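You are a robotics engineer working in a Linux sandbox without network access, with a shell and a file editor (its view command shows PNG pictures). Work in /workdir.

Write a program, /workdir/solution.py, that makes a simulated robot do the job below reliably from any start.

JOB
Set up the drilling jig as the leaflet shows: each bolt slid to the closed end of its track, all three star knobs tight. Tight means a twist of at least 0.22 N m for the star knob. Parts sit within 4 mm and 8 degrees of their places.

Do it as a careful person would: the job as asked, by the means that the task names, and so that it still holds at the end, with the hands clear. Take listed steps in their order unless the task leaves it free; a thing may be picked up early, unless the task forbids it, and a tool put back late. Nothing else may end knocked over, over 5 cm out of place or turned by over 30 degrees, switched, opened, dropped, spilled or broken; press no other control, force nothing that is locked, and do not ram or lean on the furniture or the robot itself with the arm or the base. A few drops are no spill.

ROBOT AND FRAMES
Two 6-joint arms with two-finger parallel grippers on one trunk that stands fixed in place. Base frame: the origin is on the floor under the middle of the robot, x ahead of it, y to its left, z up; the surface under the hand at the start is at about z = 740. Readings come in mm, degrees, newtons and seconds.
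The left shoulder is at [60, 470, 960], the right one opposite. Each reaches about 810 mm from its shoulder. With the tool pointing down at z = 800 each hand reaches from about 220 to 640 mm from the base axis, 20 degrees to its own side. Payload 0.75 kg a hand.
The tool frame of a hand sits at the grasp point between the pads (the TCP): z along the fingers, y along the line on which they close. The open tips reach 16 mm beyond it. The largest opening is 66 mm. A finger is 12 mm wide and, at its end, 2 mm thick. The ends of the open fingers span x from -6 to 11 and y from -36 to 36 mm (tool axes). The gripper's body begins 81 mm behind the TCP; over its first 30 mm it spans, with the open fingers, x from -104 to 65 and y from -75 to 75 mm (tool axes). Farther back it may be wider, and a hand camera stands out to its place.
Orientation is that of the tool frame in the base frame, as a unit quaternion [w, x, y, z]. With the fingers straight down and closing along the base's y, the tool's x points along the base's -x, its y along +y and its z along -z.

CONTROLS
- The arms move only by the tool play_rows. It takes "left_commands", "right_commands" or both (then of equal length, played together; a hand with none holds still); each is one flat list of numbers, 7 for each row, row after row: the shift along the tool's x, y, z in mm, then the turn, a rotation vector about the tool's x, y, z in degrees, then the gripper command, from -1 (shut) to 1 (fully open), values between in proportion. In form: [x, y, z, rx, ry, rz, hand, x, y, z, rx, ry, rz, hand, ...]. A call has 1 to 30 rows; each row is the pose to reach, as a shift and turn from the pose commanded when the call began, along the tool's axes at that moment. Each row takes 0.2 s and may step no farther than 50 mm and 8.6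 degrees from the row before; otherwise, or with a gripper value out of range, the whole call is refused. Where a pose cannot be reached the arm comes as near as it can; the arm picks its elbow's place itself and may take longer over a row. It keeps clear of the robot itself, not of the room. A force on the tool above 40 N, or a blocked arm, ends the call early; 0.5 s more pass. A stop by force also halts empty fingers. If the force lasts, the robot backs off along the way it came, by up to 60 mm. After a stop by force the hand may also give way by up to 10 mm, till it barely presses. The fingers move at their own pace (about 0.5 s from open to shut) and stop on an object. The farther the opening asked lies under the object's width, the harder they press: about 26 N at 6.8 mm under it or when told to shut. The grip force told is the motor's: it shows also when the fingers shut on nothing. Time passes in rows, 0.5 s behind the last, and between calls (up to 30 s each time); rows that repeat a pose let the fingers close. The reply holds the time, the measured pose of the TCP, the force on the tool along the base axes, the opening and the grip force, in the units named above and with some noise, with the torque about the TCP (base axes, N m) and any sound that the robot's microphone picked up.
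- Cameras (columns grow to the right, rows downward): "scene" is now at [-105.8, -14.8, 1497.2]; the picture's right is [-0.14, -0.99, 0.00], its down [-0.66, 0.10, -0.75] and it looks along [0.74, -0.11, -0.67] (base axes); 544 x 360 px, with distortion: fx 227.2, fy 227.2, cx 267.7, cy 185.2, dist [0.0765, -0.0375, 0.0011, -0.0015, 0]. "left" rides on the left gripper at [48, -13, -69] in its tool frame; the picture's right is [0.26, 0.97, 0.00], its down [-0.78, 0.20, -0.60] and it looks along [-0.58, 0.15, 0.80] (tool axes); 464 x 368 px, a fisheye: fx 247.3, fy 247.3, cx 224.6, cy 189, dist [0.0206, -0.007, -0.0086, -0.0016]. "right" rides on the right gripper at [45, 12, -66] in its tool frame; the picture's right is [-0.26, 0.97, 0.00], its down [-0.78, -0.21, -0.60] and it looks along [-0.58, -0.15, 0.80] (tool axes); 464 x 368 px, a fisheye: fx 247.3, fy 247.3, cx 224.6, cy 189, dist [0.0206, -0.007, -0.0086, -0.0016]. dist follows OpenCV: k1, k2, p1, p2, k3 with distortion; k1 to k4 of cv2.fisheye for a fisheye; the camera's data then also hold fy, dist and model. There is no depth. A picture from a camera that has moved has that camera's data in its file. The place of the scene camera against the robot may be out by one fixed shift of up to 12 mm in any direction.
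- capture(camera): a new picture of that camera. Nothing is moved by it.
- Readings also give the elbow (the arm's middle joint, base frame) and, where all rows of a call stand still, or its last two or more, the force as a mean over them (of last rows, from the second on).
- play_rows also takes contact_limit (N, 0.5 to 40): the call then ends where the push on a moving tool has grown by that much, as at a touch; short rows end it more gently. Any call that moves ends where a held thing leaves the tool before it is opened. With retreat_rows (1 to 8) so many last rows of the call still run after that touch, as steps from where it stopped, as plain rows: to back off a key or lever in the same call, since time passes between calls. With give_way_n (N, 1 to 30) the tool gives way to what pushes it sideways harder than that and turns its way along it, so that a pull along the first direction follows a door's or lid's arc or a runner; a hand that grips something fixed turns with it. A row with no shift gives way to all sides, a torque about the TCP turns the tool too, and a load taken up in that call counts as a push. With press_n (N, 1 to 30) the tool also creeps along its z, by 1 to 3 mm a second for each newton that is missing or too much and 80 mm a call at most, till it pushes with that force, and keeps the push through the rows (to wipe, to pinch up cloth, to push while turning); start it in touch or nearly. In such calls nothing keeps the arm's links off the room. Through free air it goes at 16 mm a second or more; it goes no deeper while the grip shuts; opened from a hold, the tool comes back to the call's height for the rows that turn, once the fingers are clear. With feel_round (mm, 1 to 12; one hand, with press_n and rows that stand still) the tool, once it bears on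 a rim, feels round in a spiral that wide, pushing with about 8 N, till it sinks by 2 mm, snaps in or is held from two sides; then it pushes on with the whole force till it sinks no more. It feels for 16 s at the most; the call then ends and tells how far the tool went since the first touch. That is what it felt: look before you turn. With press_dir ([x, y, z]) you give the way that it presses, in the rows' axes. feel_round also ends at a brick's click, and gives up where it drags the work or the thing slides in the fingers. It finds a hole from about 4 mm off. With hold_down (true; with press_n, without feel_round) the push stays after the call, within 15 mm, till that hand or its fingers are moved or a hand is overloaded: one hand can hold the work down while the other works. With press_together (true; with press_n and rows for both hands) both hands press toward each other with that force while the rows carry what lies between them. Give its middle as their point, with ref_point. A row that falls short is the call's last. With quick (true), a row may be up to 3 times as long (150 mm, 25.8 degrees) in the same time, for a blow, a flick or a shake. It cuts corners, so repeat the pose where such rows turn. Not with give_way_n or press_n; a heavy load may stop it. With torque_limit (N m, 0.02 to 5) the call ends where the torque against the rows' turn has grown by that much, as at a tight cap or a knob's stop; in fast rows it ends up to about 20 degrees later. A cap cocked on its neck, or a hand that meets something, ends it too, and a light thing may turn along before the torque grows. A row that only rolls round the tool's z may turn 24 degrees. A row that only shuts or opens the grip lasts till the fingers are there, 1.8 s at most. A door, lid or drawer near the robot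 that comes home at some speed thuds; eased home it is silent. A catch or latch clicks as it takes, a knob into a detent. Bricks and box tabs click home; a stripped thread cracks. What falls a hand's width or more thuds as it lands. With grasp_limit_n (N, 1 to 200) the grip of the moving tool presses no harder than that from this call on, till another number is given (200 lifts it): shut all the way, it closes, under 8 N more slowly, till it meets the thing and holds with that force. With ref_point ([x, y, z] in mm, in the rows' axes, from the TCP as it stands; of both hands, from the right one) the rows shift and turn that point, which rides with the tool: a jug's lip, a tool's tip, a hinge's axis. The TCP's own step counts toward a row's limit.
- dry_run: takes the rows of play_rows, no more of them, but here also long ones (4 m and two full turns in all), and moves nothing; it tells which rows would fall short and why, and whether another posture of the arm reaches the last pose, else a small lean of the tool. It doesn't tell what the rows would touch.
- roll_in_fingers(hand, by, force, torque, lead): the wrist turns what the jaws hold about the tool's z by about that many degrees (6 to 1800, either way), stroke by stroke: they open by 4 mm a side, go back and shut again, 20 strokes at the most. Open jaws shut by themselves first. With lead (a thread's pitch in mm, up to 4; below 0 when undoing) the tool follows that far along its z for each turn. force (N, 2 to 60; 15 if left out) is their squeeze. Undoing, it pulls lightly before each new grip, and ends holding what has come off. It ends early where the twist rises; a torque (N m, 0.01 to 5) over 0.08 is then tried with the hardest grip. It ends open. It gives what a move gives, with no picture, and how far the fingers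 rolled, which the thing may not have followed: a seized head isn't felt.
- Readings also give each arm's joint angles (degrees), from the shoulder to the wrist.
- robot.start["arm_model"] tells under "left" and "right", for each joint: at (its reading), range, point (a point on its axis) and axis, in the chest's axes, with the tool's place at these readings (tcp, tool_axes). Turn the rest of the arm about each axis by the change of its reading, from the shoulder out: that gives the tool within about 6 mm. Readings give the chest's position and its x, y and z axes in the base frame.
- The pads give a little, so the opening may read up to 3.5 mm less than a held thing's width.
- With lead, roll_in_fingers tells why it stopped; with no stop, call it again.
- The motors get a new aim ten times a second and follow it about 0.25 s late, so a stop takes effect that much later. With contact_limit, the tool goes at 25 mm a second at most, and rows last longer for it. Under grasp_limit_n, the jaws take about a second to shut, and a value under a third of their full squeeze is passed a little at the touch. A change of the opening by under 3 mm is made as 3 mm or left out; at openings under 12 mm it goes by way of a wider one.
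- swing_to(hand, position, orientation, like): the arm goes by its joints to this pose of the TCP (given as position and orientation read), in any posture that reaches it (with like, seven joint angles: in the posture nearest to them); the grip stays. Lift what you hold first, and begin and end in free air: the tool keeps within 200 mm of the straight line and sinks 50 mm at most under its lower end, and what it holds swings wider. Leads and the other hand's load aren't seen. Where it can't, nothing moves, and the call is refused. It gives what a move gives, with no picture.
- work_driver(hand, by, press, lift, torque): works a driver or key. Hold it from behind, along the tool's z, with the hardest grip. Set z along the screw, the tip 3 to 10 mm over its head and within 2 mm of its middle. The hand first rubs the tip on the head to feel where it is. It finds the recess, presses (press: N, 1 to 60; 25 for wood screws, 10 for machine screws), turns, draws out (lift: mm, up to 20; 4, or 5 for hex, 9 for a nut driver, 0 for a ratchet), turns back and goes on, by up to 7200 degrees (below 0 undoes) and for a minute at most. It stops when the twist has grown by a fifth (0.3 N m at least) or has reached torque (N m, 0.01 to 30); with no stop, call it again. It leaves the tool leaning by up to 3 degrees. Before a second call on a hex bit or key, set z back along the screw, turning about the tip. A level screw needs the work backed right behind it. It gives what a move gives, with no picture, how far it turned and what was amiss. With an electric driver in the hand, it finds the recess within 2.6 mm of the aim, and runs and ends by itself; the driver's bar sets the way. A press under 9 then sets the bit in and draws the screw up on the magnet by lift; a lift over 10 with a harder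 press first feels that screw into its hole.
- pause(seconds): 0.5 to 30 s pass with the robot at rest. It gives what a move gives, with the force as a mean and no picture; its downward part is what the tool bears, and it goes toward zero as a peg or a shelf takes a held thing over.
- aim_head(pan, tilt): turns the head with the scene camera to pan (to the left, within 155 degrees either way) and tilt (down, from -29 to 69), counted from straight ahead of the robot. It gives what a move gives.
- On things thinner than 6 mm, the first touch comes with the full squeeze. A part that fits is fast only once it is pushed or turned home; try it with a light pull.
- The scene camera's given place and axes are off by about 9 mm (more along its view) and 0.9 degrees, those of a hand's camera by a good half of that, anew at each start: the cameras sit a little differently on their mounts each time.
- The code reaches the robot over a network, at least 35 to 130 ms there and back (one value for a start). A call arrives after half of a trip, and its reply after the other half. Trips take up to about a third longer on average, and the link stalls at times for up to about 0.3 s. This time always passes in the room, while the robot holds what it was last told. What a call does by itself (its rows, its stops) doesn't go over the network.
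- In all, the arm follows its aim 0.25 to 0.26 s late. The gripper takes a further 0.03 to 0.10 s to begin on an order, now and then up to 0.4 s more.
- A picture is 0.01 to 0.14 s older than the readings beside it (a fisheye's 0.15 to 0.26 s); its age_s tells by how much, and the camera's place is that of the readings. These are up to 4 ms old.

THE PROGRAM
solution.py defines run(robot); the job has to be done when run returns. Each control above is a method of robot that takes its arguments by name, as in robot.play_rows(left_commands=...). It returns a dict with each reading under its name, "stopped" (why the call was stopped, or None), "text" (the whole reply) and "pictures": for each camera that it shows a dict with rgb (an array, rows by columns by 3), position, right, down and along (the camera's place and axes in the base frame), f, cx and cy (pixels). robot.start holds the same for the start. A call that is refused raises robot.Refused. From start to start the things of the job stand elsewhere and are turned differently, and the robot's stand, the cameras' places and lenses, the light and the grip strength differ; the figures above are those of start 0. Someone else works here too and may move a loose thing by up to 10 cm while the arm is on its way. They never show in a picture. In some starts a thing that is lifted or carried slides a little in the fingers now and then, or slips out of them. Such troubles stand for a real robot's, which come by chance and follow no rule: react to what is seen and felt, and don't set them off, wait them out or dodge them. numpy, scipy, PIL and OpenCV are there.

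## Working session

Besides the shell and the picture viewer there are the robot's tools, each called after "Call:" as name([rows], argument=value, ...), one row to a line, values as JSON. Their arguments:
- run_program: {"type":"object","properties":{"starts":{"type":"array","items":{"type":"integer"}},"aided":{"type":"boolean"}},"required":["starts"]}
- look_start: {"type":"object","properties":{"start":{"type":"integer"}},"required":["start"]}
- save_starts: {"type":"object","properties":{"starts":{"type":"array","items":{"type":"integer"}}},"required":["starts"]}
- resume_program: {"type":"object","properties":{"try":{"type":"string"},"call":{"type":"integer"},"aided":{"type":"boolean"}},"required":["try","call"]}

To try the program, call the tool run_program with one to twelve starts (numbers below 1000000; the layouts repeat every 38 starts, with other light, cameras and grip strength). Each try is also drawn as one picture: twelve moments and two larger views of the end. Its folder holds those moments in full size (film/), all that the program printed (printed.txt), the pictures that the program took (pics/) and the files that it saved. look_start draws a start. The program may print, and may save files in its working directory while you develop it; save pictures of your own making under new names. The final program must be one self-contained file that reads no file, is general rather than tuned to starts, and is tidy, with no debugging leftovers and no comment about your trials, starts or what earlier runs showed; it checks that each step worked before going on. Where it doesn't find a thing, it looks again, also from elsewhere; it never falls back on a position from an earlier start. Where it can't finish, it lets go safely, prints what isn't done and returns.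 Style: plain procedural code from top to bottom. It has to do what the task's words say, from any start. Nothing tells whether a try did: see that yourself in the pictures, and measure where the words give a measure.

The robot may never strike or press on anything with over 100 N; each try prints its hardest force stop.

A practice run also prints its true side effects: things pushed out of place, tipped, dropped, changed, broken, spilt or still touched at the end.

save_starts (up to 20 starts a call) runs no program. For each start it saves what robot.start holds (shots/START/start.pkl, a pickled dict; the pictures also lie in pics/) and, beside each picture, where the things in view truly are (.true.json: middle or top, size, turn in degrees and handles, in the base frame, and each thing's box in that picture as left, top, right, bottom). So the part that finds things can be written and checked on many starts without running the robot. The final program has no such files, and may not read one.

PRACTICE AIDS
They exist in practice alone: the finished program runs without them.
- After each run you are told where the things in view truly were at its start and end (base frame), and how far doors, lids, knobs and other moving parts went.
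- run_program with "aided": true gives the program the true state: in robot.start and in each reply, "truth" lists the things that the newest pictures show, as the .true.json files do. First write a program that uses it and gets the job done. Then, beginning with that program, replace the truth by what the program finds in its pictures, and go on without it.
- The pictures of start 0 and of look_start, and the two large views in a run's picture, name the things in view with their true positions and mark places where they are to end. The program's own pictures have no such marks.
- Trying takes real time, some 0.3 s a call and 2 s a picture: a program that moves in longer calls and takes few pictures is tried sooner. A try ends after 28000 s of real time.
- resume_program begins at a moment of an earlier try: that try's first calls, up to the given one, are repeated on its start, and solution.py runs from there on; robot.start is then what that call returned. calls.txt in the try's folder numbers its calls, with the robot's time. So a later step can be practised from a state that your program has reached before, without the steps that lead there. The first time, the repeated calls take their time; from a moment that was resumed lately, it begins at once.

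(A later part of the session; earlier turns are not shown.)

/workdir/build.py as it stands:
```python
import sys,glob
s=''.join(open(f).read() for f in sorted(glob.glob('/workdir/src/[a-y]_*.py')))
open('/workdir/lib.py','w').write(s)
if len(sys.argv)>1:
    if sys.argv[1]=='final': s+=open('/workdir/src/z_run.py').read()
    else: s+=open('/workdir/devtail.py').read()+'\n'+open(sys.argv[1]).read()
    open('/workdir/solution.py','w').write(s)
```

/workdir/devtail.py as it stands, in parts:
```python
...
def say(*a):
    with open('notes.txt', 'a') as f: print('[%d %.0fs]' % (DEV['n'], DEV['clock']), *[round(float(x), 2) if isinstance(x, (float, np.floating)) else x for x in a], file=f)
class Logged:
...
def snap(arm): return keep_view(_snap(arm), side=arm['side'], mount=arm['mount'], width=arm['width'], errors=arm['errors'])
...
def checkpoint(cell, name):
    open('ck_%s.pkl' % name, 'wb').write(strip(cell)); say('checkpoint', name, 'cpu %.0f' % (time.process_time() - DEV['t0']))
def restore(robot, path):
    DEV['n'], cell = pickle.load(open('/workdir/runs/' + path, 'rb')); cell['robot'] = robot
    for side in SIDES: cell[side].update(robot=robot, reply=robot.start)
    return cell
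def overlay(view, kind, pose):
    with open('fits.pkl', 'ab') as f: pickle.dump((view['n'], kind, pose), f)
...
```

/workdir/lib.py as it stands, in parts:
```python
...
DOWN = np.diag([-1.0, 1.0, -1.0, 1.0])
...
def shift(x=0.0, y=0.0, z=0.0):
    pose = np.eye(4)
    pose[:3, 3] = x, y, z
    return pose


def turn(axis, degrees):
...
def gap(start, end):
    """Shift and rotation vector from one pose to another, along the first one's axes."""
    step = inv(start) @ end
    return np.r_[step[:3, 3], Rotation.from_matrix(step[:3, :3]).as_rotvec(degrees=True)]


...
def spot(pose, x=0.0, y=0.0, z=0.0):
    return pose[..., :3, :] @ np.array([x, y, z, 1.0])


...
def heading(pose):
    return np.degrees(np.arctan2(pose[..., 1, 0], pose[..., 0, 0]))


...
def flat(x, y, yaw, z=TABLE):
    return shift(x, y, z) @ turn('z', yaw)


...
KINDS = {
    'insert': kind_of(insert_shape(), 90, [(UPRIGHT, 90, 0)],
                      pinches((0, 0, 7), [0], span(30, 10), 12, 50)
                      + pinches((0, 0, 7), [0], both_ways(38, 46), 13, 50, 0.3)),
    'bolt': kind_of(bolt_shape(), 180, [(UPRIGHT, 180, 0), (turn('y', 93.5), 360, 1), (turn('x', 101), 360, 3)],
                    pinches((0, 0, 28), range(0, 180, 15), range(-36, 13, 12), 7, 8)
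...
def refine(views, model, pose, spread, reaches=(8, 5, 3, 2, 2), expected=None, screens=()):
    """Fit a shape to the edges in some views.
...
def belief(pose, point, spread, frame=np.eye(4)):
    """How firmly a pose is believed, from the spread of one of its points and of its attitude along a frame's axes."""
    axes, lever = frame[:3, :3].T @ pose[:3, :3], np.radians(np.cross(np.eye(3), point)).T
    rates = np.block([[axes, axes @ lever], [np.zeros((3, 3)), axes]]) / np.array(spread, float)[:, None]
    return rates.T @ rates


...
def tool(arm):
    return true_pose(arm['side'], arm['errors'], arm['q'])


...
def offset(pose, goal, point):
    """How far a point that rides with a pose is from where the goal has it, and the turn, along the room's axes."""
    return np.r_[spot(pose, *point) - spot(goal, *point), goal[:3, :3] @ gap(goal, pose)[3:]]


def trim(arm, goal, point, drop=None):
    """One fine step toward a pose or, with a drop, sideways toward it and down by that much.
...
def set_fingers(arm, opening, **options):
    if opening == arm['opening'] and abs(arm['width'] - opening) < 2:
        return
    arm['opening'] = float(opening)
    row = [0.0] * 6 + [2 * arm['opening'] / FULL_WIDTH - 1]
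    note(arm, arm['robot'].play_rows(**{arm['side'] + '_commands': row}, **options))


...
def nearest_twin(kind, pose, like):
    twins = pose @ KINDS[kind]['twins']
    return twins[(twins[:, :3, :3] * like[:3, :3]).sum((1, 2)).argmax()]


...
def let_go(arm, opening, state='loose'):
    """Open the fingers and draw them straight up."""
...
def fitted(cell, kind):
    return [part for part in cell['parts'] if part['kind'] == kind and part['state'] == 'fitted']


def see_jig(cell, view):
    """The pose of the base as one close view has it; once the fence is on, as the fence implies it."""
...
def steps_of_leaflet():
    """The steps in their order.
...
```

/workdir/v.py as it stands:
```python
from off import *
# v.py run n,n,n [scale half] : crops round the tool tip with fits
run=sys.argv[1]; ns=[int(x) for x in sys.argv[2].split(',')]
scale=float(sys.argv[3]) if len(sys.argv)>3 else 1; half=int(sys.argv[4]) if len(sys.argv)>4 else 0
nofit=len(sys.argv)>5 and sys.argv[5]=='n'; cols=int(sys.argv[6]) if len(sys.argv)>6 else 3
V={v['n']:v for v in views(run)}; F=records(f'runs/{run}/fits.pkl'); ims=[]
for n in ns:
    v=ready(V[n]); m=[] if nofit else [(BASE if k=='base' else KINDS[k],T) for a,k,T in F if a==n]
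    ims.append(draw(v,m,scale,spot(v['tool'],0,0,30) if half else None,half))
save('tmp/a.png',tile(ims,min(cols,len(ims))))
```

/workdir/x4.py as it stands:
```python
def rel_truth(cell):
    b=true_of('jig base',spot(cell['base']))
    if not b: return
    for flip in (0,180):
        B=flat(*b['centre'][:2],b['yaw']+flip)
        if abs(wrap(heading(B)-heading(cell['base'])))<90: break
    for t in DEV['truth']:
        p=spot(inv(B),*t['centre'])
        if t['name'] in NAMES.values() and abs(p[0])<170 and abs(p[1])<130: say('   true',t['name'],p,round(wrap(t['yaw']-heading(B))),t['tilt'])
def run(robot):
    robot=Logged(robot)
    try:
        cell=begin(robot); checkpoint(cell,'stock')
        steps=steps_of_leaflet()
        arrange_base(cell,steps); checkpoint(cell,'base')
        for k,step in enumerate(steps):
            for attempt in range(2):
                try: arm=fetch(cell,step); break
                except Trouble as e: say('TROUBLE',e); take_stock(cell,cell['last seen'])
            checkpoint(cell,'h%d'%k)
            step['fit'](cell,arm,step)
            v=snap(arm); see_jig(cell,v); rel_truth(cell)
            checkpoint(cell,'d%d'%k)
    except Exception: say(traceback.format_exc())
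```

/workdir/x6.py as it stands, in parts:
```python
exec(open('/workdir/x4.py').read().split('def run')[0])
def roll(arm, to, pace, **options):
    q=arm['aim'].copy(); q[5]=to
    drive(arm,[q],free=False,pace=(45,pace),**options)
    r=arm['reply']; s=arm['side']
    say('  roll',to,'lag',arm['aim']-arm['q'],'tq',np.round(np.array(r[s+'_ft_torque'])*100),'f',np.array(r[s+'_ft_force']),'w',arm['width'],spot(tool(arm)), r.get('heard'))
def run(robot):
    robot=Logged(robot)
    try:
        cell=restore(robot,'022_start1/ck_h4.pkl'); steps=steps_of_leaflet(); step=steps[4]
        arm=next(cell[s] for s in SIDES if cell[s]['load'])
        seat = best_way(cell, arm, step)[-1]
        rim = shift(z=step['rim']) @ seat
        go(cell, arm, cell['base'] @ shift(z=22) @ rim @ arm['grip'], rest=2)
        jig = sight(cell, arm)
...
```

View /workdir/runs/024_start1/film.png

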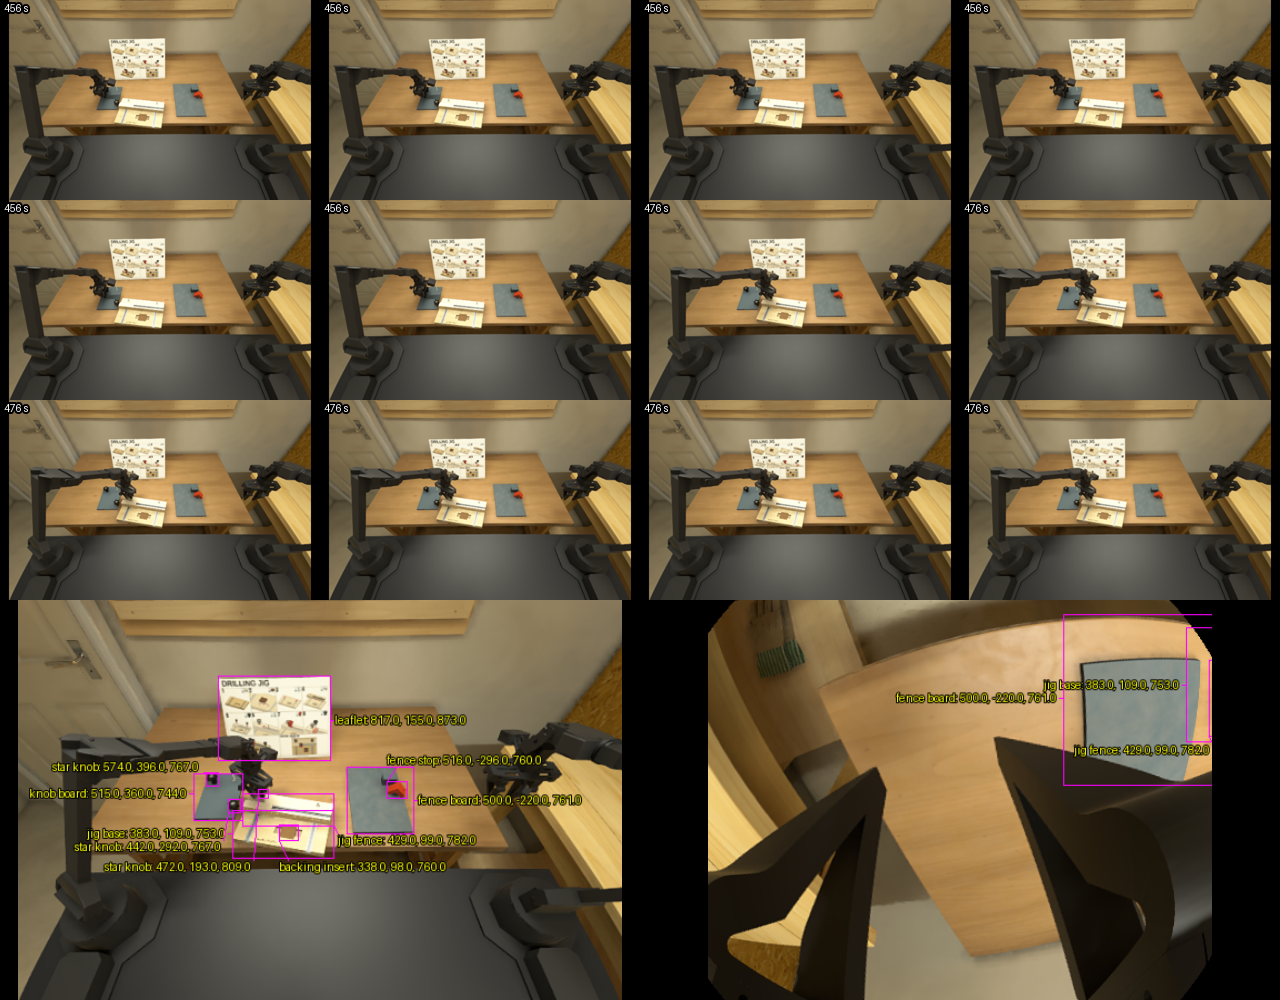

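```bash
cd /workdir && cat off.py && python v.py 022_start1 305,314,336,346,379,405 1.3 0 n 2
```

```text
from lib import *
import pickle,sys,time,glob,json
np.set_printoptions(precision=1,suppress=True,linewidth=200)
def records(path):
    out=[]
    with open(path,'rb') as f:
        while True:
            try: out.append(pickle.load(f))
            except Exception: return out
def views(run): return records('/workdir/runs/%s/views.pkl'%run)
def ready(v):
    w=dict(v); w.update(develop(v,v['eye']))
    if v.get('mount') is not None: mask_fingers(w,v['mount'],v['width'])
    return w
def save(n,im): cv2.imwrite(n,np.ascontiguousarray(im[...,::-1]))
def draw(v,mts=(),scale=1.,around=None,half=60,mask=False):
    im=v['rgb'].copy()
    if mask: im[v['free']<.5]=im[v['free']<.5]//2+np.uint8([0,0,100])
    im=cv2.resize(im,None,fx=scale,fy=scale,interpolation=cv2.INTER_CUBIC)
    for m,T in mts:
        at=showing(v,m,T)[0]
        for u in pixels(v,apply(T,at)) if len(at) else []:
            x,y=np.round((u+.5)*scale-.5).astype(int)
            if 0<=x<im.shape[1]-1 and 0<=y<im.shape[0]-1: im[y:y+1+(scale>2),x:x+1+(scale>2)]=(0,255,0) if scale>1.2 else (255,0,255)
    if around is not None:
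        u=(pixels(v,np.array([around],float))[0]*scale).astype(int); h=int(half*scale)
        im=cv2.getRectSubPix(im,(2*h,2*h),(float(u[0]),float(u[1])))
    im=np.ascontiguousarray(im[::-1,::-1] if v['model']=='fisheye' else im)
    cv2.putText(im,str(v.get('n','')),(2,12),0,.45,(0,255,0))
    return im
def tile(ims,cols):
    h=max(i.shape[0] for i in ims); w=max(i.shape[1] for i in ims)
    W=np.zeros((h*((len(ims)+cols-1)//cols),w*cols,3),np.uint8)
    for k,i in enumerate(ims): W[k//cols*h:k//cols*h+i.shape[0],k%cols*w:k%cols*w+i.shape[1]]=i
    return W
def rectify(v,o,eu,ev,ur,vr,res,step=0):
    U,V=np.meshgrid(np.arange(ur[0],ur[1],res),np.arange(vr[1],vr[0],-res))
    uv=pixels(v,np.array(o)+U[...,None]*np.array(eu)+V[...,None]*np.array(ev)).astype(np.float32)
    im=cv2.remap(v['rgb'],uv,None,cv2.INTER_CUBIC); g=im.copy()
    if step:
        for u in np.arange(np.ceil(ur[0]/step)*step,ur[1],step):
            x=int(round((u-ur[0])/res)); cv2.line(g,(x,0),(x,im.shape[0]),(0,0,255),1); cv2.putText(im,'%g'%u,(x+2,10),0,.35,(0,255,0))
        for w in np.arange(np.ceil(vr[0]/step)*step,vr[1],step):
            y=int(round((vr[1]-w)/res)); cv2.line(g,(0,y),(im.shape[1],y),(0,0,255),1); cv2.putText(im,'%g'%w,(0,y-2),0,.35,(0,255,0))
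    return cv2.addWeighted(g,.25,im,.75,0)
def truth(s):
    seen={}
    for c in ('scene','left','right'):
        for t in json.load(open(f'/workdir/shots/{s%38}/pics/000_{c}.true.json'))['things']: seen[(t['name'],tuple(t['centre']))]=t
    return list(seen.values())
```

View /workdir/tmp/a.png

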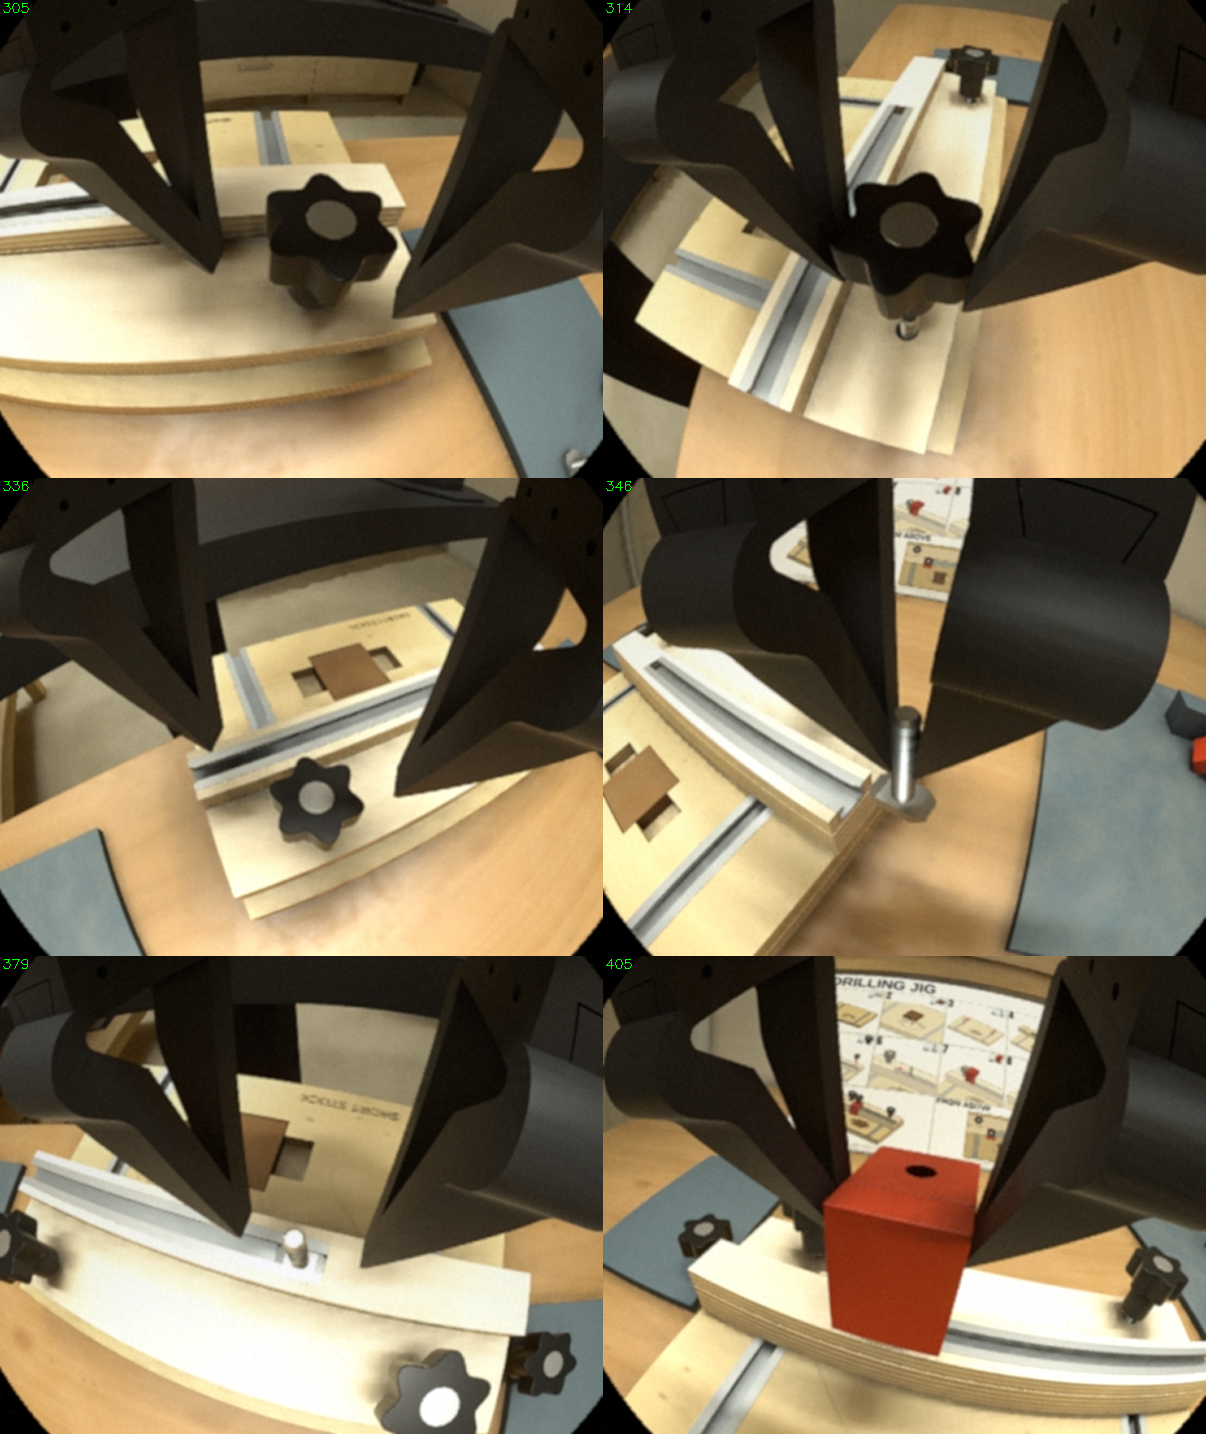

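```bash
cd /workdir && cat > x7.py <<'E'
exec(open('/workdir/x6.py').read().split('def run(')[0].replace(".split('def run')",".split('def r'+'un')"))
def run(robot):
    robot=Logged(robot)
    try:
        cell=restore(robot,'024_start1/ck_on.pkl'); arm=cell['left']
        for k in range(5): roll(arm,arm['aim'][5]+8,8)
        snap(arm); rel_truth(cell)
        set_fingers(arm,54); snap(arm); rel_truth(cell)
        q=arm['aim'][5]
        for to in (q-150,q-300): roll(arm,to,23)
        snap(arm); rel_truth(cell)
        set_fingers(arm,0)
        for k in range(15):
            roll(arm,arm['aim'][5]+20,6)
            if k%3==2: snap(arm); rel_truth(cell)
    except Exception: say(traceback.format_exc())
E
sed -i "s/\.split('def run')/.split('def r'+'un(')/" x6.py; sed -i "1s/.*/exec(open('\/workdir\/x6.py').read().split('def r'+'un(robot')[0])/" x7.py; python build.py x7.py
```

```text
(no output)
```

Call:
resume_program(try="024_start1", call=14, aided=true)

```text
start 1: the program ran to its end; ended at 68 s after 32 calls; force stops 0; side effects: none; picture: runs/025_start1/film.png
truly, at the start (base frame, mm): jig base middle [555.0, 80.0, 753.0], turned -90.0 degrees; backing insert middle [445.0, -380.0, 745.0], turned 4.0 degrees; jig fence middle [500.0, -169.0, 765.0], turned 180.0 degrees; fence stop middle [516.0, -296.0, 760.0], turned 159.0 degrees; track bolt middle [411.0, 339.0, 769.0], turned -32.0 degrees; track bolt middle [456.0, 385.0, 769.0], turned 44.0 degrees; track bolt middle [590.0, 322.0, 769.0], turned -90.0 degrees; star knob middle [442.0, 292.0, 767.0], turned 83.0 degrees; star knob middle [515.0, 398.0, 767.0], turned 90.0 degrees; star knob middle [574.0, 396.0, 767.0], turned 67.0 degrees; knob board middle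 [515.0, 360.0, 744.0], turned -90.0 degrees
truly, at the end (base frame, mm): jig base middle [555.0, 80.0, 753.0], turned -90.0 degrees; backing insert middle [445.0, -380.0, 745.0], turned 4.0 degrees; jig fence middle [500.0, -169.0, 765.0], turned 180.0 degrees; fence stop middle [516.0, -296.0, 760.0], turned 159.0 degrees; track bolt middle [411.0, 339.0, 769.0], turned -32.0 degrees; track bolt middle [456.0, 385.0, 769.0], turned 44.0 degrees; star knob middle [442.0, 292.0, 767.0], turned 83.0 degrees; star knob middle [515.0, 398.0, 767.0], turned 90.0 degrees; star knob middle [574.0, 396.0, 767.0], turned 67.0 degrees; knob board middle [515.0, 360.0, 744.0], turned -90.0 degrees; leaflet middle [817.0, 155.0, 873.0], turned -87.0 degrees; fence board middle [500.0, -220.0, 761.0], turned -90.0 degrees
```

```bash
cd /workdir && cat runs/024_start1/calls.txt | tail -n 4 | cut -c1-150; grep -v '^left_\|^right_\|^chest\|^head pan\|<play_rows> None\|true [bjt]' runs/025_start1/notes.txt | sed -E 's/ +/ /g; s/\[ /[/g; s/ \]/]/g; s/\.([] ])/\1/g' | tail -n 110 | cut -c1-170
```

```text
296 471.4 s play_rows
297 472.3 s play_rows
298 473.2 s play_rows
299 475.5 s play_rows
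[299 35s] roll 134.21 lag [-20.4 -4.3 0.7 53.3 4.1 18.2] tq [6 10 -2] f [0.3 -0.4 3] w 0.0 [532 222 843.9] None
[300 36s] roll 142.21 lag [-20.4 -4.3 0.5 53.6 4.3 18] tq [12 -1 13] f [-0.7 -0.6 2.6] w 0.0 [532.2 221.9 843.4] None
[301 37s] roll 150.21 lag [-20.4 -4.3 0.6 53.4 4.4 18.5] tq [5 10 -1] f [0.6 0.2 2.2] w 0.0 [532.4 222.3 843] None
[302 38s] roll 158.21 lag [-20.4 -4.4 0.6 53.3 4.2 18.8] tq [12 -1 11] f [-2.3 -0.2 1.7] w 0.0 [531.8 222.1 842.9] None
[303 39s] roll 166.21 lag [-20.4 -4.4 0.6 53.5 4.2 18.5] tq [5 -1 15] f [-1.5 -0.2 2.8] w 0.0 [531.9 221.8 843.1] None
[307 43s] roll 16.21 lag [-20.4 -4.4 0.5 53.4 4.5 17.6] tq [5 -11 -1] f [0.4 -0.8 1.3] w 54.3 [532.3 222 842.1] None
[308 45s] roll -133.79 lag [-20.4 -4.4 0.3 53.4 4.7 17.5] tq [-8 0 -5] f [4.5 -1 -0.5] w 54.3 [532 222.5 841.2] None
[311 47s] roll -113.79 lag [-20.4 -4.5 0.4 53.4 4.4 18.5] tq [5 -2 7] f [0.8 -0.5 1.8] w 0.0 [531.3 222.3 841.1] None
[312 49s] roll -93.79 lag [-20.4 -4.5 0.4 53.3 4.4 18.9] tq [4 -4 9] f [-3.1 0.7 0.4] w 0.0 [531 222.4 840.9] None
[313 50s] roll -73.79 lag [-20.4 -4.4 0.4 53.4 4.4 18.6] tq [3 3 6] f [-1.6 -0.5 1.3] w 0.0 [531.1 222.3 841.1] None
[315 52s] roll -53.79 lag [-20.4 -4.5 0.4 53.3 4.5 18.7] tq [1 13 -6] f [0.2 -0.2 0.6] w 0.0 [531.1 222.7 840.5] None
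[316 53s] roll -33.79 lag [-20.4 -4.5 0.4 53.4 4.3 18.4] tq [8 3 -3] f [2.4 -0.6 1.1] w 0.0 [530.8 222.4 840.8] None
[317 54s] roll -13.79 lag [-20.4 -4.5 0.4 53.3 4.3 18.9] tq [1 4 4] f [-3.4 0.2 2] w 0.0 [530.6 222.1 840.8] None
[319 56s] roll 6.21 lag [-20.4 -4.5 0.4 53.3 4.5 18.6] tq [5 0 3] f [-1.2 0.8 0.7] w 0.0 [531 222.5 840.4] None
[320 58s] roll 26.21 lag [-20.4 -4.6 0.5 53.5 4.1 18.5] tq [-5 5 18] f [-4.9 0.1 1.4] w 0.0 [530.5 222.1 840.6] None
[321 59s] roll 46.21 lag [-20.4 -4.6 0.4 53.5 4.3 18.4] tq [2 6 3] f [1.1 0 0] w 0.0 [530.7 222.3 840.4] None
[323 61s] roll 66.21 lag [-20.4 -4.5 0.3 53.6 4.5 18.1] tq [8 5 5] f [0.5 -0.2 1.7] w 0.0 [531 222.2 840.5] None
[324 62s] roll 86.21 lag [-20.4 -4.5 0.3 53.6 4.4 18.5] tq [8 -2 10] f [0 -1.3 0.6] w 0.0 [530.9 222.2 840.4] None
[325 64s] roll 106.21 lag [-20.4 -4.5 0.3 53.3 4.5 18.6] tq [-2 4 1] f [2.8 -0.4 0.3] w 0.0 [530.7 222.7 840.1] None
[327 65s] roll 126.21 lag [-20.4 -4.6 0.3 53.5 4.4 18.3] tq [10 -2 12] f [0.1 -0.6 1.3] w 0.0 [530.9 222.6 840.2] None
[328 67s] roll 146.21 lag [-20.4 -4.6 0.4 53.4 4.3 18.3] tq [5 6 1] f [1.3 -0.1 0.8] w 0.0 [530.6 222.6 840.2] None
[329 68s] roll 166.21 lag [-20.5 -4.5 0.2 53.4 4.2 18.5] tq [-3 0 14] f [-5.3 1.2 1.1] w 0.0 [529.8 222.8 839.9] None
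```

Call:
resume_program(try="024_start1", call=298, aided=true)

```text
start 1: the program ran to its end; ended at 508 s after 32 calls; force stops 0; side effects: jig knob1 is still touched; picture: runs/026_start1/film.png
truly, at the start (base frame, mm): jig base middle [555.0, 80.0, 753.0], turned -90.0 degrees; backing insert middle [445.0, -380.0, 745.0], turned 4.0 degrees; jig fence middle [500.0, -169.0, 765.0], turned 180.0 degrees; fence stop middle [516.0, -296.0, 760.0], turned 159.0 degrees; track bolt middle [411.0, 339.0, 769.0], turned -32.0 degrees; track bolt middle [456.0, 385.0, 769.0], turned 44.0 degrees; track bolt middle [590.0, 322.0, 769.0], turned -90.0 degrees; star knob middle [442.0, 292.0, 767.0], turned 83.0 degrees; star knob middle [515.0, 398.0, 767.0], turned 90.0 degrees; star knob middle [574.0, 396.0, 767.0], turned 67.0 degrees; knob board middle [515.0, 360.0, 744.0], turned -90.0 degrees
truly, at the end (base frame, mm): jig base middle [369.0, 121.0, 753.0], turned -98.0 degrees; backing insert middle [325.0, 106.0, 760.0], turned 82.0 degrees; jig fence middle [416.0, 114.0, 782.0], turned -98.0 degrees; fence stop middle [516.0, -296.0, 760.0], turned 159.0 degrees; track bolt middle [423.0, 12.0, 778.0], turned 82.0 degrees; star knob middle [442.0, 292.0, 767.0], turned 83.0 degrees; star knob middle [449.0, 209.0, 808.0], turned 44.0 degrees; star knob middle [574.0, 396.0, 767.0], turned 67.0 degrees; knob board middle [515.0, 360.0, 744.0], turned -90.0 degrees; leaflet middle [817.0, 155.0, 873.0], turned -87.0 degrees; fence board middle [500.0, -220.0, 761.0], turned -90.0 degrees
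```

```bash
cd /workdir && cat > k.sh <<'E'
#!/bin/bash
grep -v '^left_\|^right_\|^chest\|^head pan\|<play_rows> None\|true [bjt]\|checkpoint' runs/$1/notes.txt | sed -E 's/ +/ /g; s/\[ /[/g; s/ \]/]/g; s/\.([] ])/\1/g; s/ None$//' | tail -n ${2:-100} | cut -c1-170
E
chmod +x k.sh; ./k.sh 026_start1
```

```text
[299 474s] roll 134.21 lag [0.1 0.2 0.8 -0.4 -0.6 0.7] tq [9 -7 13] f [-8.3 6.5 6] w 35.6 [453.5 209.4 823.9]
[300 475s] roll 142.21 lag [0.1 0.1 0.9 -0.5 -0.7 0.8] tq [23 31 15] f [-1.4 2.5 7.7] w 35.6 [453.8 209.4 823.9]
[301 476s] roll 150.21 lag [0.1 0.1 0.9 -0.6 -0.6 0.8] tq [22 25 14] f [-1.6 2.8 7.3] w 35.6 [454 209.6 823.9]
[302 477s] roll 158.21 lag [-0 0.1 0.9 -0.3 -0.6 0.7] tq [14 23 14] f [-2.2 2 7.5] w 35.6 [454.1 210 824]
[303 478s] roll 166.21 lag [-0 0.1 0.9 -0.5 -0.6 0.9] tq [10 8 13] f [-5.4 4.5 7.3] w 35.6 [454.3 210.1 824]
[304 478s] true star knob [-98.6 69 69] 81 2
[306 480s] true star knob [-99.3 66.8 69] 81 0
[307 482s] roll 16.21 lag [0.1 -0.3 0.8 -0 -0.4 -0.6] tq [3 -14 -10] f [-5.6 4 1] w 53.6 [452.6 208.1 820.8]
[308 484s] roll -133.79 lag [0.3 -0.3 0.9 -0.2 -0.3 -0.4] tq [-4 -11 -7] f [-3.2 2 0.6] w 53.6 [453 207 820.9]
[309 484s] true star knob [-99.3 66.8 69] 81 0
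[311 487s] roll -113.79 lag [0.3 -0.3 1 -0.2 -0.5 0.5] tq [-2 0 16] f [0.4 0.3 3.1] w 35.9 [452.5 207.5 820.7]
[312 488s] roll -93.79 lag [0.2 -0.5 1.2 -0.1 -0.9 0.3] tq [-1 -7 15] f [-7.2 4.3 1] w 35.9 [452.2 207.9 820.6]
[313 490s] roll -73.79 lag [0.2 -0.4 0.9 -0.2 -0.7 0.5] tq [30 35 14] f [2.6 -0.9 5.5] w 35.9 [452.1 208.4 820.4]
[314 490s] true star knob [-100.5 68.7 69] 22 1
[315 491s] roll -53.79 lag [0.1 -0.3 0.8 -0.4 -0.8 0.4] tq [16 -14 7] f [-5.1 5.3 4.4] w 35.9 [451.9 209.9 820.2]
[316 493s] roll -33.79 lag [0.1 -0.3 0.9 -0.7 -0.9 0.6] tq [17 -17 9] f [-2.9 3.6 4.3] w 35.9 [452.6 211.1 820.5]
[317 494s] roll -13.79 lag [-0.1 -0.3 0.9 -0.6 -0.8 0.4] tq [22 -4 12] f [-5.6 4.8 5.8] w 35.9 [453.6 211.9 820.4]
[318 494s] true star knob [-99.8 70.8 69] -38 4
[319 496s] roll 6.21 lag [-0.1 -0.3 0.9 -0.7 -0.8 0.7] tq [21 0 12] f [-5.6 4.9 2.4] w 35.9 [454.3 212.2 820.6]
[320 497s] roll 26.21 lag [-0.2 -0.3 0.9 -0.8 -0.5 0.7] tq [14 2 14] f [-1.3 3.4 2.6] w 35.9 [455.2 212.5 820.5]
[321 499s] roll 46.21 lag [-0.3 -0.4 1 -0.8 -0.4 0.5] tq [9 -24 6] f [-3.3 5.2 1.6] w 35.9 [456.1 212.6 820.4]
[322 499s] true star knob [-98.8 70.9 69] -98 5
[323 500s] roll 66.21 lag [-0.4 -0.5 1.1 -0.6 -0.3 0.3] tq [6 -21 10] f [-0.5 3.5 0.3] w 35.9 [456.9 212.3 820.3]
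[324 502s] roll 86.21 lag [-0.4 -0.5 1.1 -0.5 -0.2 0.5] tq [-10 -22 11] f [-4 5.2 0.5] w 35.9 [457.2 211.8 820.2]
[325 503s] roll 106.21 lag [-0.3 -0.4 1 -0.4 -0 0.4] tq [-13 -36 7] f [-3.1 2.9 0.4] w 35.9 [456.4 210.7 820.2]
[326 503s] true star knob [-97.6 69.1 69] -158 4
[327 505s] roll 126.21 lag [-0.2 -0.5 1.1 -0.3 -0.2 0.4] tq [-4 -22 11] f [-1.8 1.6 0.3] w 35.9 [455.8 209.9 820]
[328 506s] roll 146.21 lag [-0 -0.5 1.1 -0.3 -0.2 0.4] tq [-4 -24 8] f [-1.1 2.9 0.4] w 35.9 [455.4 209.1 820.1]
[329 507s] roll 166.21 lag [-0 -0.4 1 -0.2 -0.2 0.6] tq [0 7 17] f [2.3 -1 1.5] w 35.9 [454.8 208.7 820.1]
[330 507s] true star knob [-98.3 67 68] 142 2
```

```bash
cd /workdir && cat > x7.py <<'E'
exec(open('/workdir/x6.py').read().split('def r'+'un(robot')[0])
def see_knob(cell, view, part):
    prior = belief(part['pose'], (0, 0, 30), [3, 3, 3, 1.5, 1.5, 8])
    fit = refine([view], KINDS['knob'], part['pose'], prior, (14, 10, 7, 5, 3, 2, 2))
    overlay(view,'knob',fit['pose']); say(' knob',gap(part['pose'],fit['pose']),fit['match'])
    part['pose'] = fit['pose']
def run(robot):
    robot=Logged(robot)
    try:
        cell=restore(robot,'024_start1/ck_on.pkl'); arm=cell['left']; step=steps_of_leaflet()[4]
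        knob=fitted(cell,'knob')[0]
        roll(arm,165,10)
        knob['pose']=tool(arm)@inv(arm['grip'])
        for k in range(9):
            set_fingers(arm,54)
            for to in (15,-135): roll(arm,to,23)
            view=snap(arm); jig=see_jig(cell,view); see_knob(cell,view,knob); rel_truth(cell)
            there=spot(inv(jig)@knob['pose']); say(' there',there)
            goal=flat(*spot(knob['pose'],z=30)[:2],0,spot(jig,*step['way'][-1][:3,3])[2]+38)@nearest_twin('knob',turn('z',heading(knob['pose'])),tool(arm)@inv(DOWN))@DOWN
            say(' off',offset(tool(arm),goal,(0,0,5)))
            for _ in range(3):
                off=trim(arm,goal,(0,0,5),0); say(' off',off)
                if norm(off[:2])<0.4: break
            set_fingers(arm,0)
            checkpoint(cell,'s%d'%k)
            try:
                for to in (-35,65,165): roll(arm,to,10,torque_limit=0.25)
            except Trouble as e:
                say('stop',arm['q'],arm['reply']['text']); break
            knob['pose']=knob['pose']@shift(z=-1)
        snap(arm); rel_truth(cell)
        for k in range(8): roll(arm,arm['aim'][5]+2,2,rest=1)
        snap(arm); rel_truth(cell)
        set_fingers(arm,52); snap(arm); rel_truth(cell)
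        let_go(arm,56); snap(arm); rel_truth(cell)
    except Exception: say(traceback.format_exc())
E
python build.py x7.py
```

```text
(no output)
```

Call:
resume_program(try="024_start1", call=298, aided=true)

```text
start 1: the program ran to its end; ended at 630 s after 102 calls; force stops 0; side effects: none; picture: runs/027_start1/film.png
truly, at the start (base frame, mm): jig base middle [555.0, 80.0, 753.0], turned -90.0 degrees; backing insert middle [445.0, -380.0, 745.0], turned 4.0 degrees; jig fence middle [500.0, -169.0, 765.0], turned 180.0 degrees; fence stop middle [516.0, -296.0, 760.0], turned 159.0 degrees; track bolt middle [411.0, 339.0, 769.0], turned -32.0 degrees; track bolt middle [456.0, 385.0, 769.0], turned 44.0 degrees; track bolt middle [590.0, 322.0, 769.0], turned -90.0 degrees; star knob middle [442.0, 292.0, 767.0], turned 83.0 degrees; star knob middle [515.0, 398.0, 767.0], turned 90.0 degrees; star knob middle [574.0, 396.0, 767.0], turned 67.0 degrees; knob board middle [515.0, 360.0, 744.0], turned -90.0 degrees
truly, at the end (base frame, mm): jig base middle [367.0, 121.0, 753.0], turned -97.0 degrees; backing insert middle [324.0, 106.0, 760.0], turned 83.0 degrees; jig fence middle [413.0, 115.0, 782.0], turned -96.0 degrees; fence stop middle [516.0, -296.0, 760.0], turned 159.0 degrees; track bolt middle [590.0, 323.0, 769.0], turned -90.0 degrees; star knob middle [442.0, 292.0, 767.0], turned 83.0 degrees; star knob middle [442.0, 212.0, 802.0], turned -18.0 degrees; star knob middle [574.0, 396.0, 767.0], turned 67.0 degrees; knob board middle [515.0, 360.0, 744.0], turned -90.0 degrees; leaflet middle [817.0, 155.0, 873.0], turned -87.0 degrees; fence board middle [500.0, -220.0, 761.0], turned -90.0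 degrees
```

```bash
cd /workdir && ./k.sh 027_start1 130 | grep -v ' base \|roll 15 \|roll -135'
```

```text
[299 475s] roll 165 lag [0.1 0.1 0.8 -0.6 -0.6 0.5] tq [32 22 10] f [-0.5 1.6 6.9] w 35.6 [453.8 210 823.9]
[303 481s] knob [-2.5 -1.6 -0.1 0.9 -1.5 1.2] 0.63
[303 481s] true star knob [-99.3 66.8 69] 83 0
[303 481s] there [-101.8 67.1 49.3]
[303 481s] off [-0.6 -3.4 -2.3 0.7 2.7 -2]
[304 482s] off [0.8 0 -2.7 1.5 2.4 -0.3]
[305 482s] off [0.6 0.4 -2.7 1.8 2.5 0.3]
[306 483s] off [0.6 -0.5 -2.7 1.5 2.4 0.3]
[308 487s] roll -35 lag [-0 -0.4 0.8 -0.4 -0.1 0.5] tq [17 2 13] f [-1.4 0.9 -0.4] w 35.0 [454.7 211.8 819.3]
[309 490s] roll 65 lag [-0.1 -0.4 0.9 -0.2 -0.1 0.5] tq [-3 -35 10] f [-5 3.7 -0.1] w 35.0 [455.4 211.2 819.4]
[310 493s] roll 165 lag [0.4 -0.5 1 0 -0.2 0.7] tq [-28 -18 14] f [-2 0.6 0.6] w 35.0 [453 207.7 819.2]
[314 498s] knob [-0.3 -0.7 -0.2 0 -0.4 0.5] 0.65
[314 498s] true star knob [-100.3 66.7 68] 143 0
[314 498s] there [-101.4 66.5 48.1]
[314 498s] off [1.1 -3.9 -3.3 1.2 2.5 -3.6]
[315 499s] off [1.7 -0.9 -3.3 2 2.4 -0.1]
[316 500s] off [0.7 -0.4 -3.2 2.1 2.8 -0]
[317 501s] off [0.6 -0.4 -3.2 2.1 2.8 -0]
[319 506s] roll -35 lag [0.3 -0.5 0.9 -0 -0.2 0.5] tq [-6 -6 17] f [-1.5 0.3 0.1] w 35.0 [451.5 212.3 818.9]
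[320 508s] roll 65 lag [0.3 -0.6 1 0.1 0.1 0.9] tq [-12 -47 16] f [-1.9 0.6 0.3] w 35.0 [452 210.8 818.7]
[321 511s] roll 165 lag [0.6 -0.7 1.1 0.1 -0.3 0.9] tq [-24 -11 14] f [0.8 -1.4 0.2] w 34.5 [450 209.3 818.5]
[325 516s] knob [-0.3 -1 -0 0.2 0 1.1] 0.65
[325 516s] true star knob [-99.8 66.3 67] -156 0
[325 516s] there [-101.5 66.7 46.7]
[325 516s] off [1.9 -1.6 -4.6 2.2 3.1 -5.1]
[326 518s] off [-0.8 0.9 -1.6 1.1 1.1 -0.7]
[327 518s] off [0 0.6 -1.6 0.5 0.1 0.6]
[328 519s] off [-0.6 -0.4 -1.9 0 0.2 0.1]
[330 523s] roll -35 lag [0.4 0.1 0.2 -0.2 -0.1 0.6] tq [-9 -19 11] f [1.6 -1.3 -0.1] w 35.6 [447.7 213.5 821.5]
[331 526s] roll 65 lag [0.4 0.1 0.2 -0 0.1 0.8] tq [-1 -19 7] f [3.1 -2.9 0.5] w 35.6 [447.9 212.6 821.5]
[332 529s] roll 165 lag [0.7 0.1 0.1 0.1 0.1 0.6] tq [-12 -23 10] f [3.7 -2.4 0.5] w 35.6 [445.8 210.7 821.2]
[336 534s] knob [-0 -1.5 0.3 -0.3 -0.1 -2.2] 0.69
[336 534s] true star knob [-99.7 65.3 66] -98 0
[336 534s] there [-100.6 66.3 46.2]
[336 534s] off [-0.3 1 -0.6 0.3 0.2 -3.3]
[337 535s] off [0.1 0.6 -0.6 0 0.2 -0.1]
[338 536s] off [0.2 0.5 -0.4 0 0.2 0]
[339 536s] off [0.2 0.5 -0.3 -0.1 0.2 0]
[341 542s] roll -35 lag [0.3 0.4 -0.1 -0.2 -0.1 0.5] tq [-11 -17 14] f [-0.3 0.2 -1.2] w 35.6 [447.5 212.9 822.7]
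[342 544s] roll 65 lag [0.2 0.4 -0 -0.1 -0.1 0.7] tq [0 13 16] f [5.7 -3.1 -1] w 35.6 [447.9 212.7 822.5]
[343 547s] roll 165 lag [0.3 0.4 -0 0 -0.1 0.4] tq [-5 2 14] f [2.8 -2.3 0.1] w 35.6 [447.2 211.9 822.5]
[347 552s] knob [-0 1.1 -0.3 -0 0.1 0.4] 0.72
[347 552s] true star knob [-99.8 66.3 65] -38 0
[347 552s] there [-100.7 67.8 45]
[347 552s] off [-0.7 0.2 0.7 -0.4 0.2 -3.1]
[348 554s] off [1.5 0.6 0.4 -0.5 -0.3 0.3]
[349 554s] off [-1 1 1 -0.2 0.4 0.3]
[350 555s] off [0.4 -0.1 1.1 -0.6 -0 -0.1]
[352 561s] roll -35 lag [0.2 0.5 0 -0.2 -0.8 0.6] tq [22 18 11] f [2.3 -0.4 -0.2] w 35.6 [446.7 212.3 823.8]
[353 564s] roll 65 lag [-0 0.5 -0.1 -0.3 -0.3 0.9] tq [-10 -6 18] f [-1.5 1.3 0.4] w 35.6 [448.4 213.9 823.4]
[354 567s] roll 165 lag [0.1 0.5 -0.1 -0.2 -0.2 0.8] tq [-2 -16 12] f [-0.7 0.8 0.6] w 35.6 [448.5 212.4 823.8]
[358 572s] knob [0.4 0.3 -0.1 -0.1 -0.2 0.3] 0.7
[358 572s] true star knob [-99.8 66.3 64] 23 0
[358 572s] there [-100.7 67.6 43.7]
[358 572s] off [0.6 -1.2 1.9 -1 -0.3 -3.5]
[359 573s] off [0.9 -0.2 1.9 -0.8 -0.2 0.2]
[360 574s] off [1.3 1.7 1.9 -0 -0.5 0.3]
[361 574s] off [-0 -0.1 1.4 -0.5 -0.1 0.3]
[363 578s] roll -35 lag [0.1 0.6 -0 -0.2 -0.4 0.6] tq [-10 -15 12] f [-1.3 1.6 0.5] w 35.6 [445.7 212.7 824.7]
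[364 581s] roll 65 lag [-0 0.6 -0 -0.3 -0.4 0.8] tq [-5 -12 12] f [-1.5 1.7 0.3] w 35.6 [446.6 213.6 824.8]
[365 584s] roll 165 lag [0.1 0.6 -0 -0.2 -0.1 0.8] tq [3 1 7] f [2.1 -0.7 0.3] w 35.6 [446.4 211.9 824.7]
[369 589s] knob [-0.9 -1.6 -0.3 0 0 -0.1] 0.72
[369 589s] true star knob [-99.7 65.3 63] 82 0
[369 589s] there [-100.6 66.2 42.7]
[369 589s] off [-0.6 -1.2 2.8 -0.5 0.3 -3.2]
[370 590s] off [1.2 -0 2.9 -0.3 -0 -0.4]
[371 591s] off [0.9 -0.5 3 -0.3 0 0.1]
[372 592s] off [0.3 0.2 2.9 -0.2 0.2 0.1]
[374 597s] roll -35 lag [0.2 0.7 -0 -0.5 -0.1 0.7] tq [0 -26 5] f [0.1 0.9 0.2] w 35.9 [445.4 213.6 825.4]
[375 600s] roll 65 lag [0.1 0.7 0 -0.2 -0.1 0.5] tq [-1 -39 12] f [-0.9 0.8 -0.3] w 35.9 [445.3 213.1 825.4]
[376 603s] roll 165 lag [0.3 0.7 0.1 -0.2 -0.3 0.9] tq [-8 6 19] f [4.4 -1.9 0.2] w 35.6 [444.5 212.3 825.5]
[380 608s] knob [-0.2 -1 0.7 -0.1 -0 -1.1] 0.69
[380 608s] true star knob [-99.5 63.4 62] 142 0
[380 608s] there [-100.4 66.1 42.4]
[380 608s] off [-1.5 0.1 3.2 0.1 0.7 -2.6]
[381 609s] off [1.1 -0.9 3.4 -0.2 0.1 -0.5]
[382 610s] off [0.9 0.7 3.2 0.2 0.2 0.2]
[383 611s] off [0.4 0.2 3.3 0 0.3 0.3]
[385 616s] <play_rows> stopped in row 6 (left hand): the torque grew by the amount asked; the commanded pose is now the measured one 
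[385 616s] stop [-33.1 31.6 90.3 -2.3 58.6 -87.8] clock: 615.9
left joints allow a turn about the tool's z of: [260.0, -80.0]
stopped in row 6 (left hand): the torque grew by the amount asked; the commanded pose is now the measured one
[386 616s] true star knob [-99.5 63.4 63] 92 0
[387 617s] roll -85.84 lag [-0.2 0 -0 0.5 0 1] tq [16 13 33] f [0 -0.2 -0.6] w 35.6 [445 212.5 826]
[388 618s] roll -83.84 lag [-0.1 0 -0 0.4 0.1 1.7] tq [8 25 47] f [2.4 -0.7 -0.3] w 35.6 [445 212.5 825.9]
[389 620s] roll -81.84 lag [-0.1 0 -0.1 0.2 0.1 1.9] tq [5 26 49] f [1.9 -2.3 0.4] w 35.6 [445 212.5 825.9]
[390 621s] roll -79.84 lag [-0.1 0 -0.1 0.3 0.2 2] tq [9 31 50] f [1.7 -1.5 0.1] w 35.6 [445.1 212.5 825.9]
[391 622s] roll -77.84 lag [-0.1 -0 -0 0.2 -0 1.6] tq [-6 -27 49] f [-4.6 1.6 -0.4] w 35.6 [445 212.6 826]
[392 623s] roll -75.84 lag [-0.1 0 -0 0.3 0.1 1.9] tq [7 18 55] f [1.8 -1.4 -0.4] w 35.6 [445.1 212.6 826]
[393 624s] roll -73.84 lag [-0.1 0 -0 0.3 0 2] tq [1 23 59] f [1.7 -2.2 -0.1] w 35.9 [445.1 212.6 826]
[394 625s] roll -71.84 lag [-0.1 -0 0 0.2 -0.1 1.6] tq [-5 -23 57] f [-4.6 1.8 0.5] w 35.9 [445.1 212.6 826.1]
[395 625s] true star knob [-99.5 63.4 63] 80 0
[397 627s] true star knob [-99.5 63.4 62] 79 0
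[400 630s] true star knob [-99.5 63.4 62] 79 0
```

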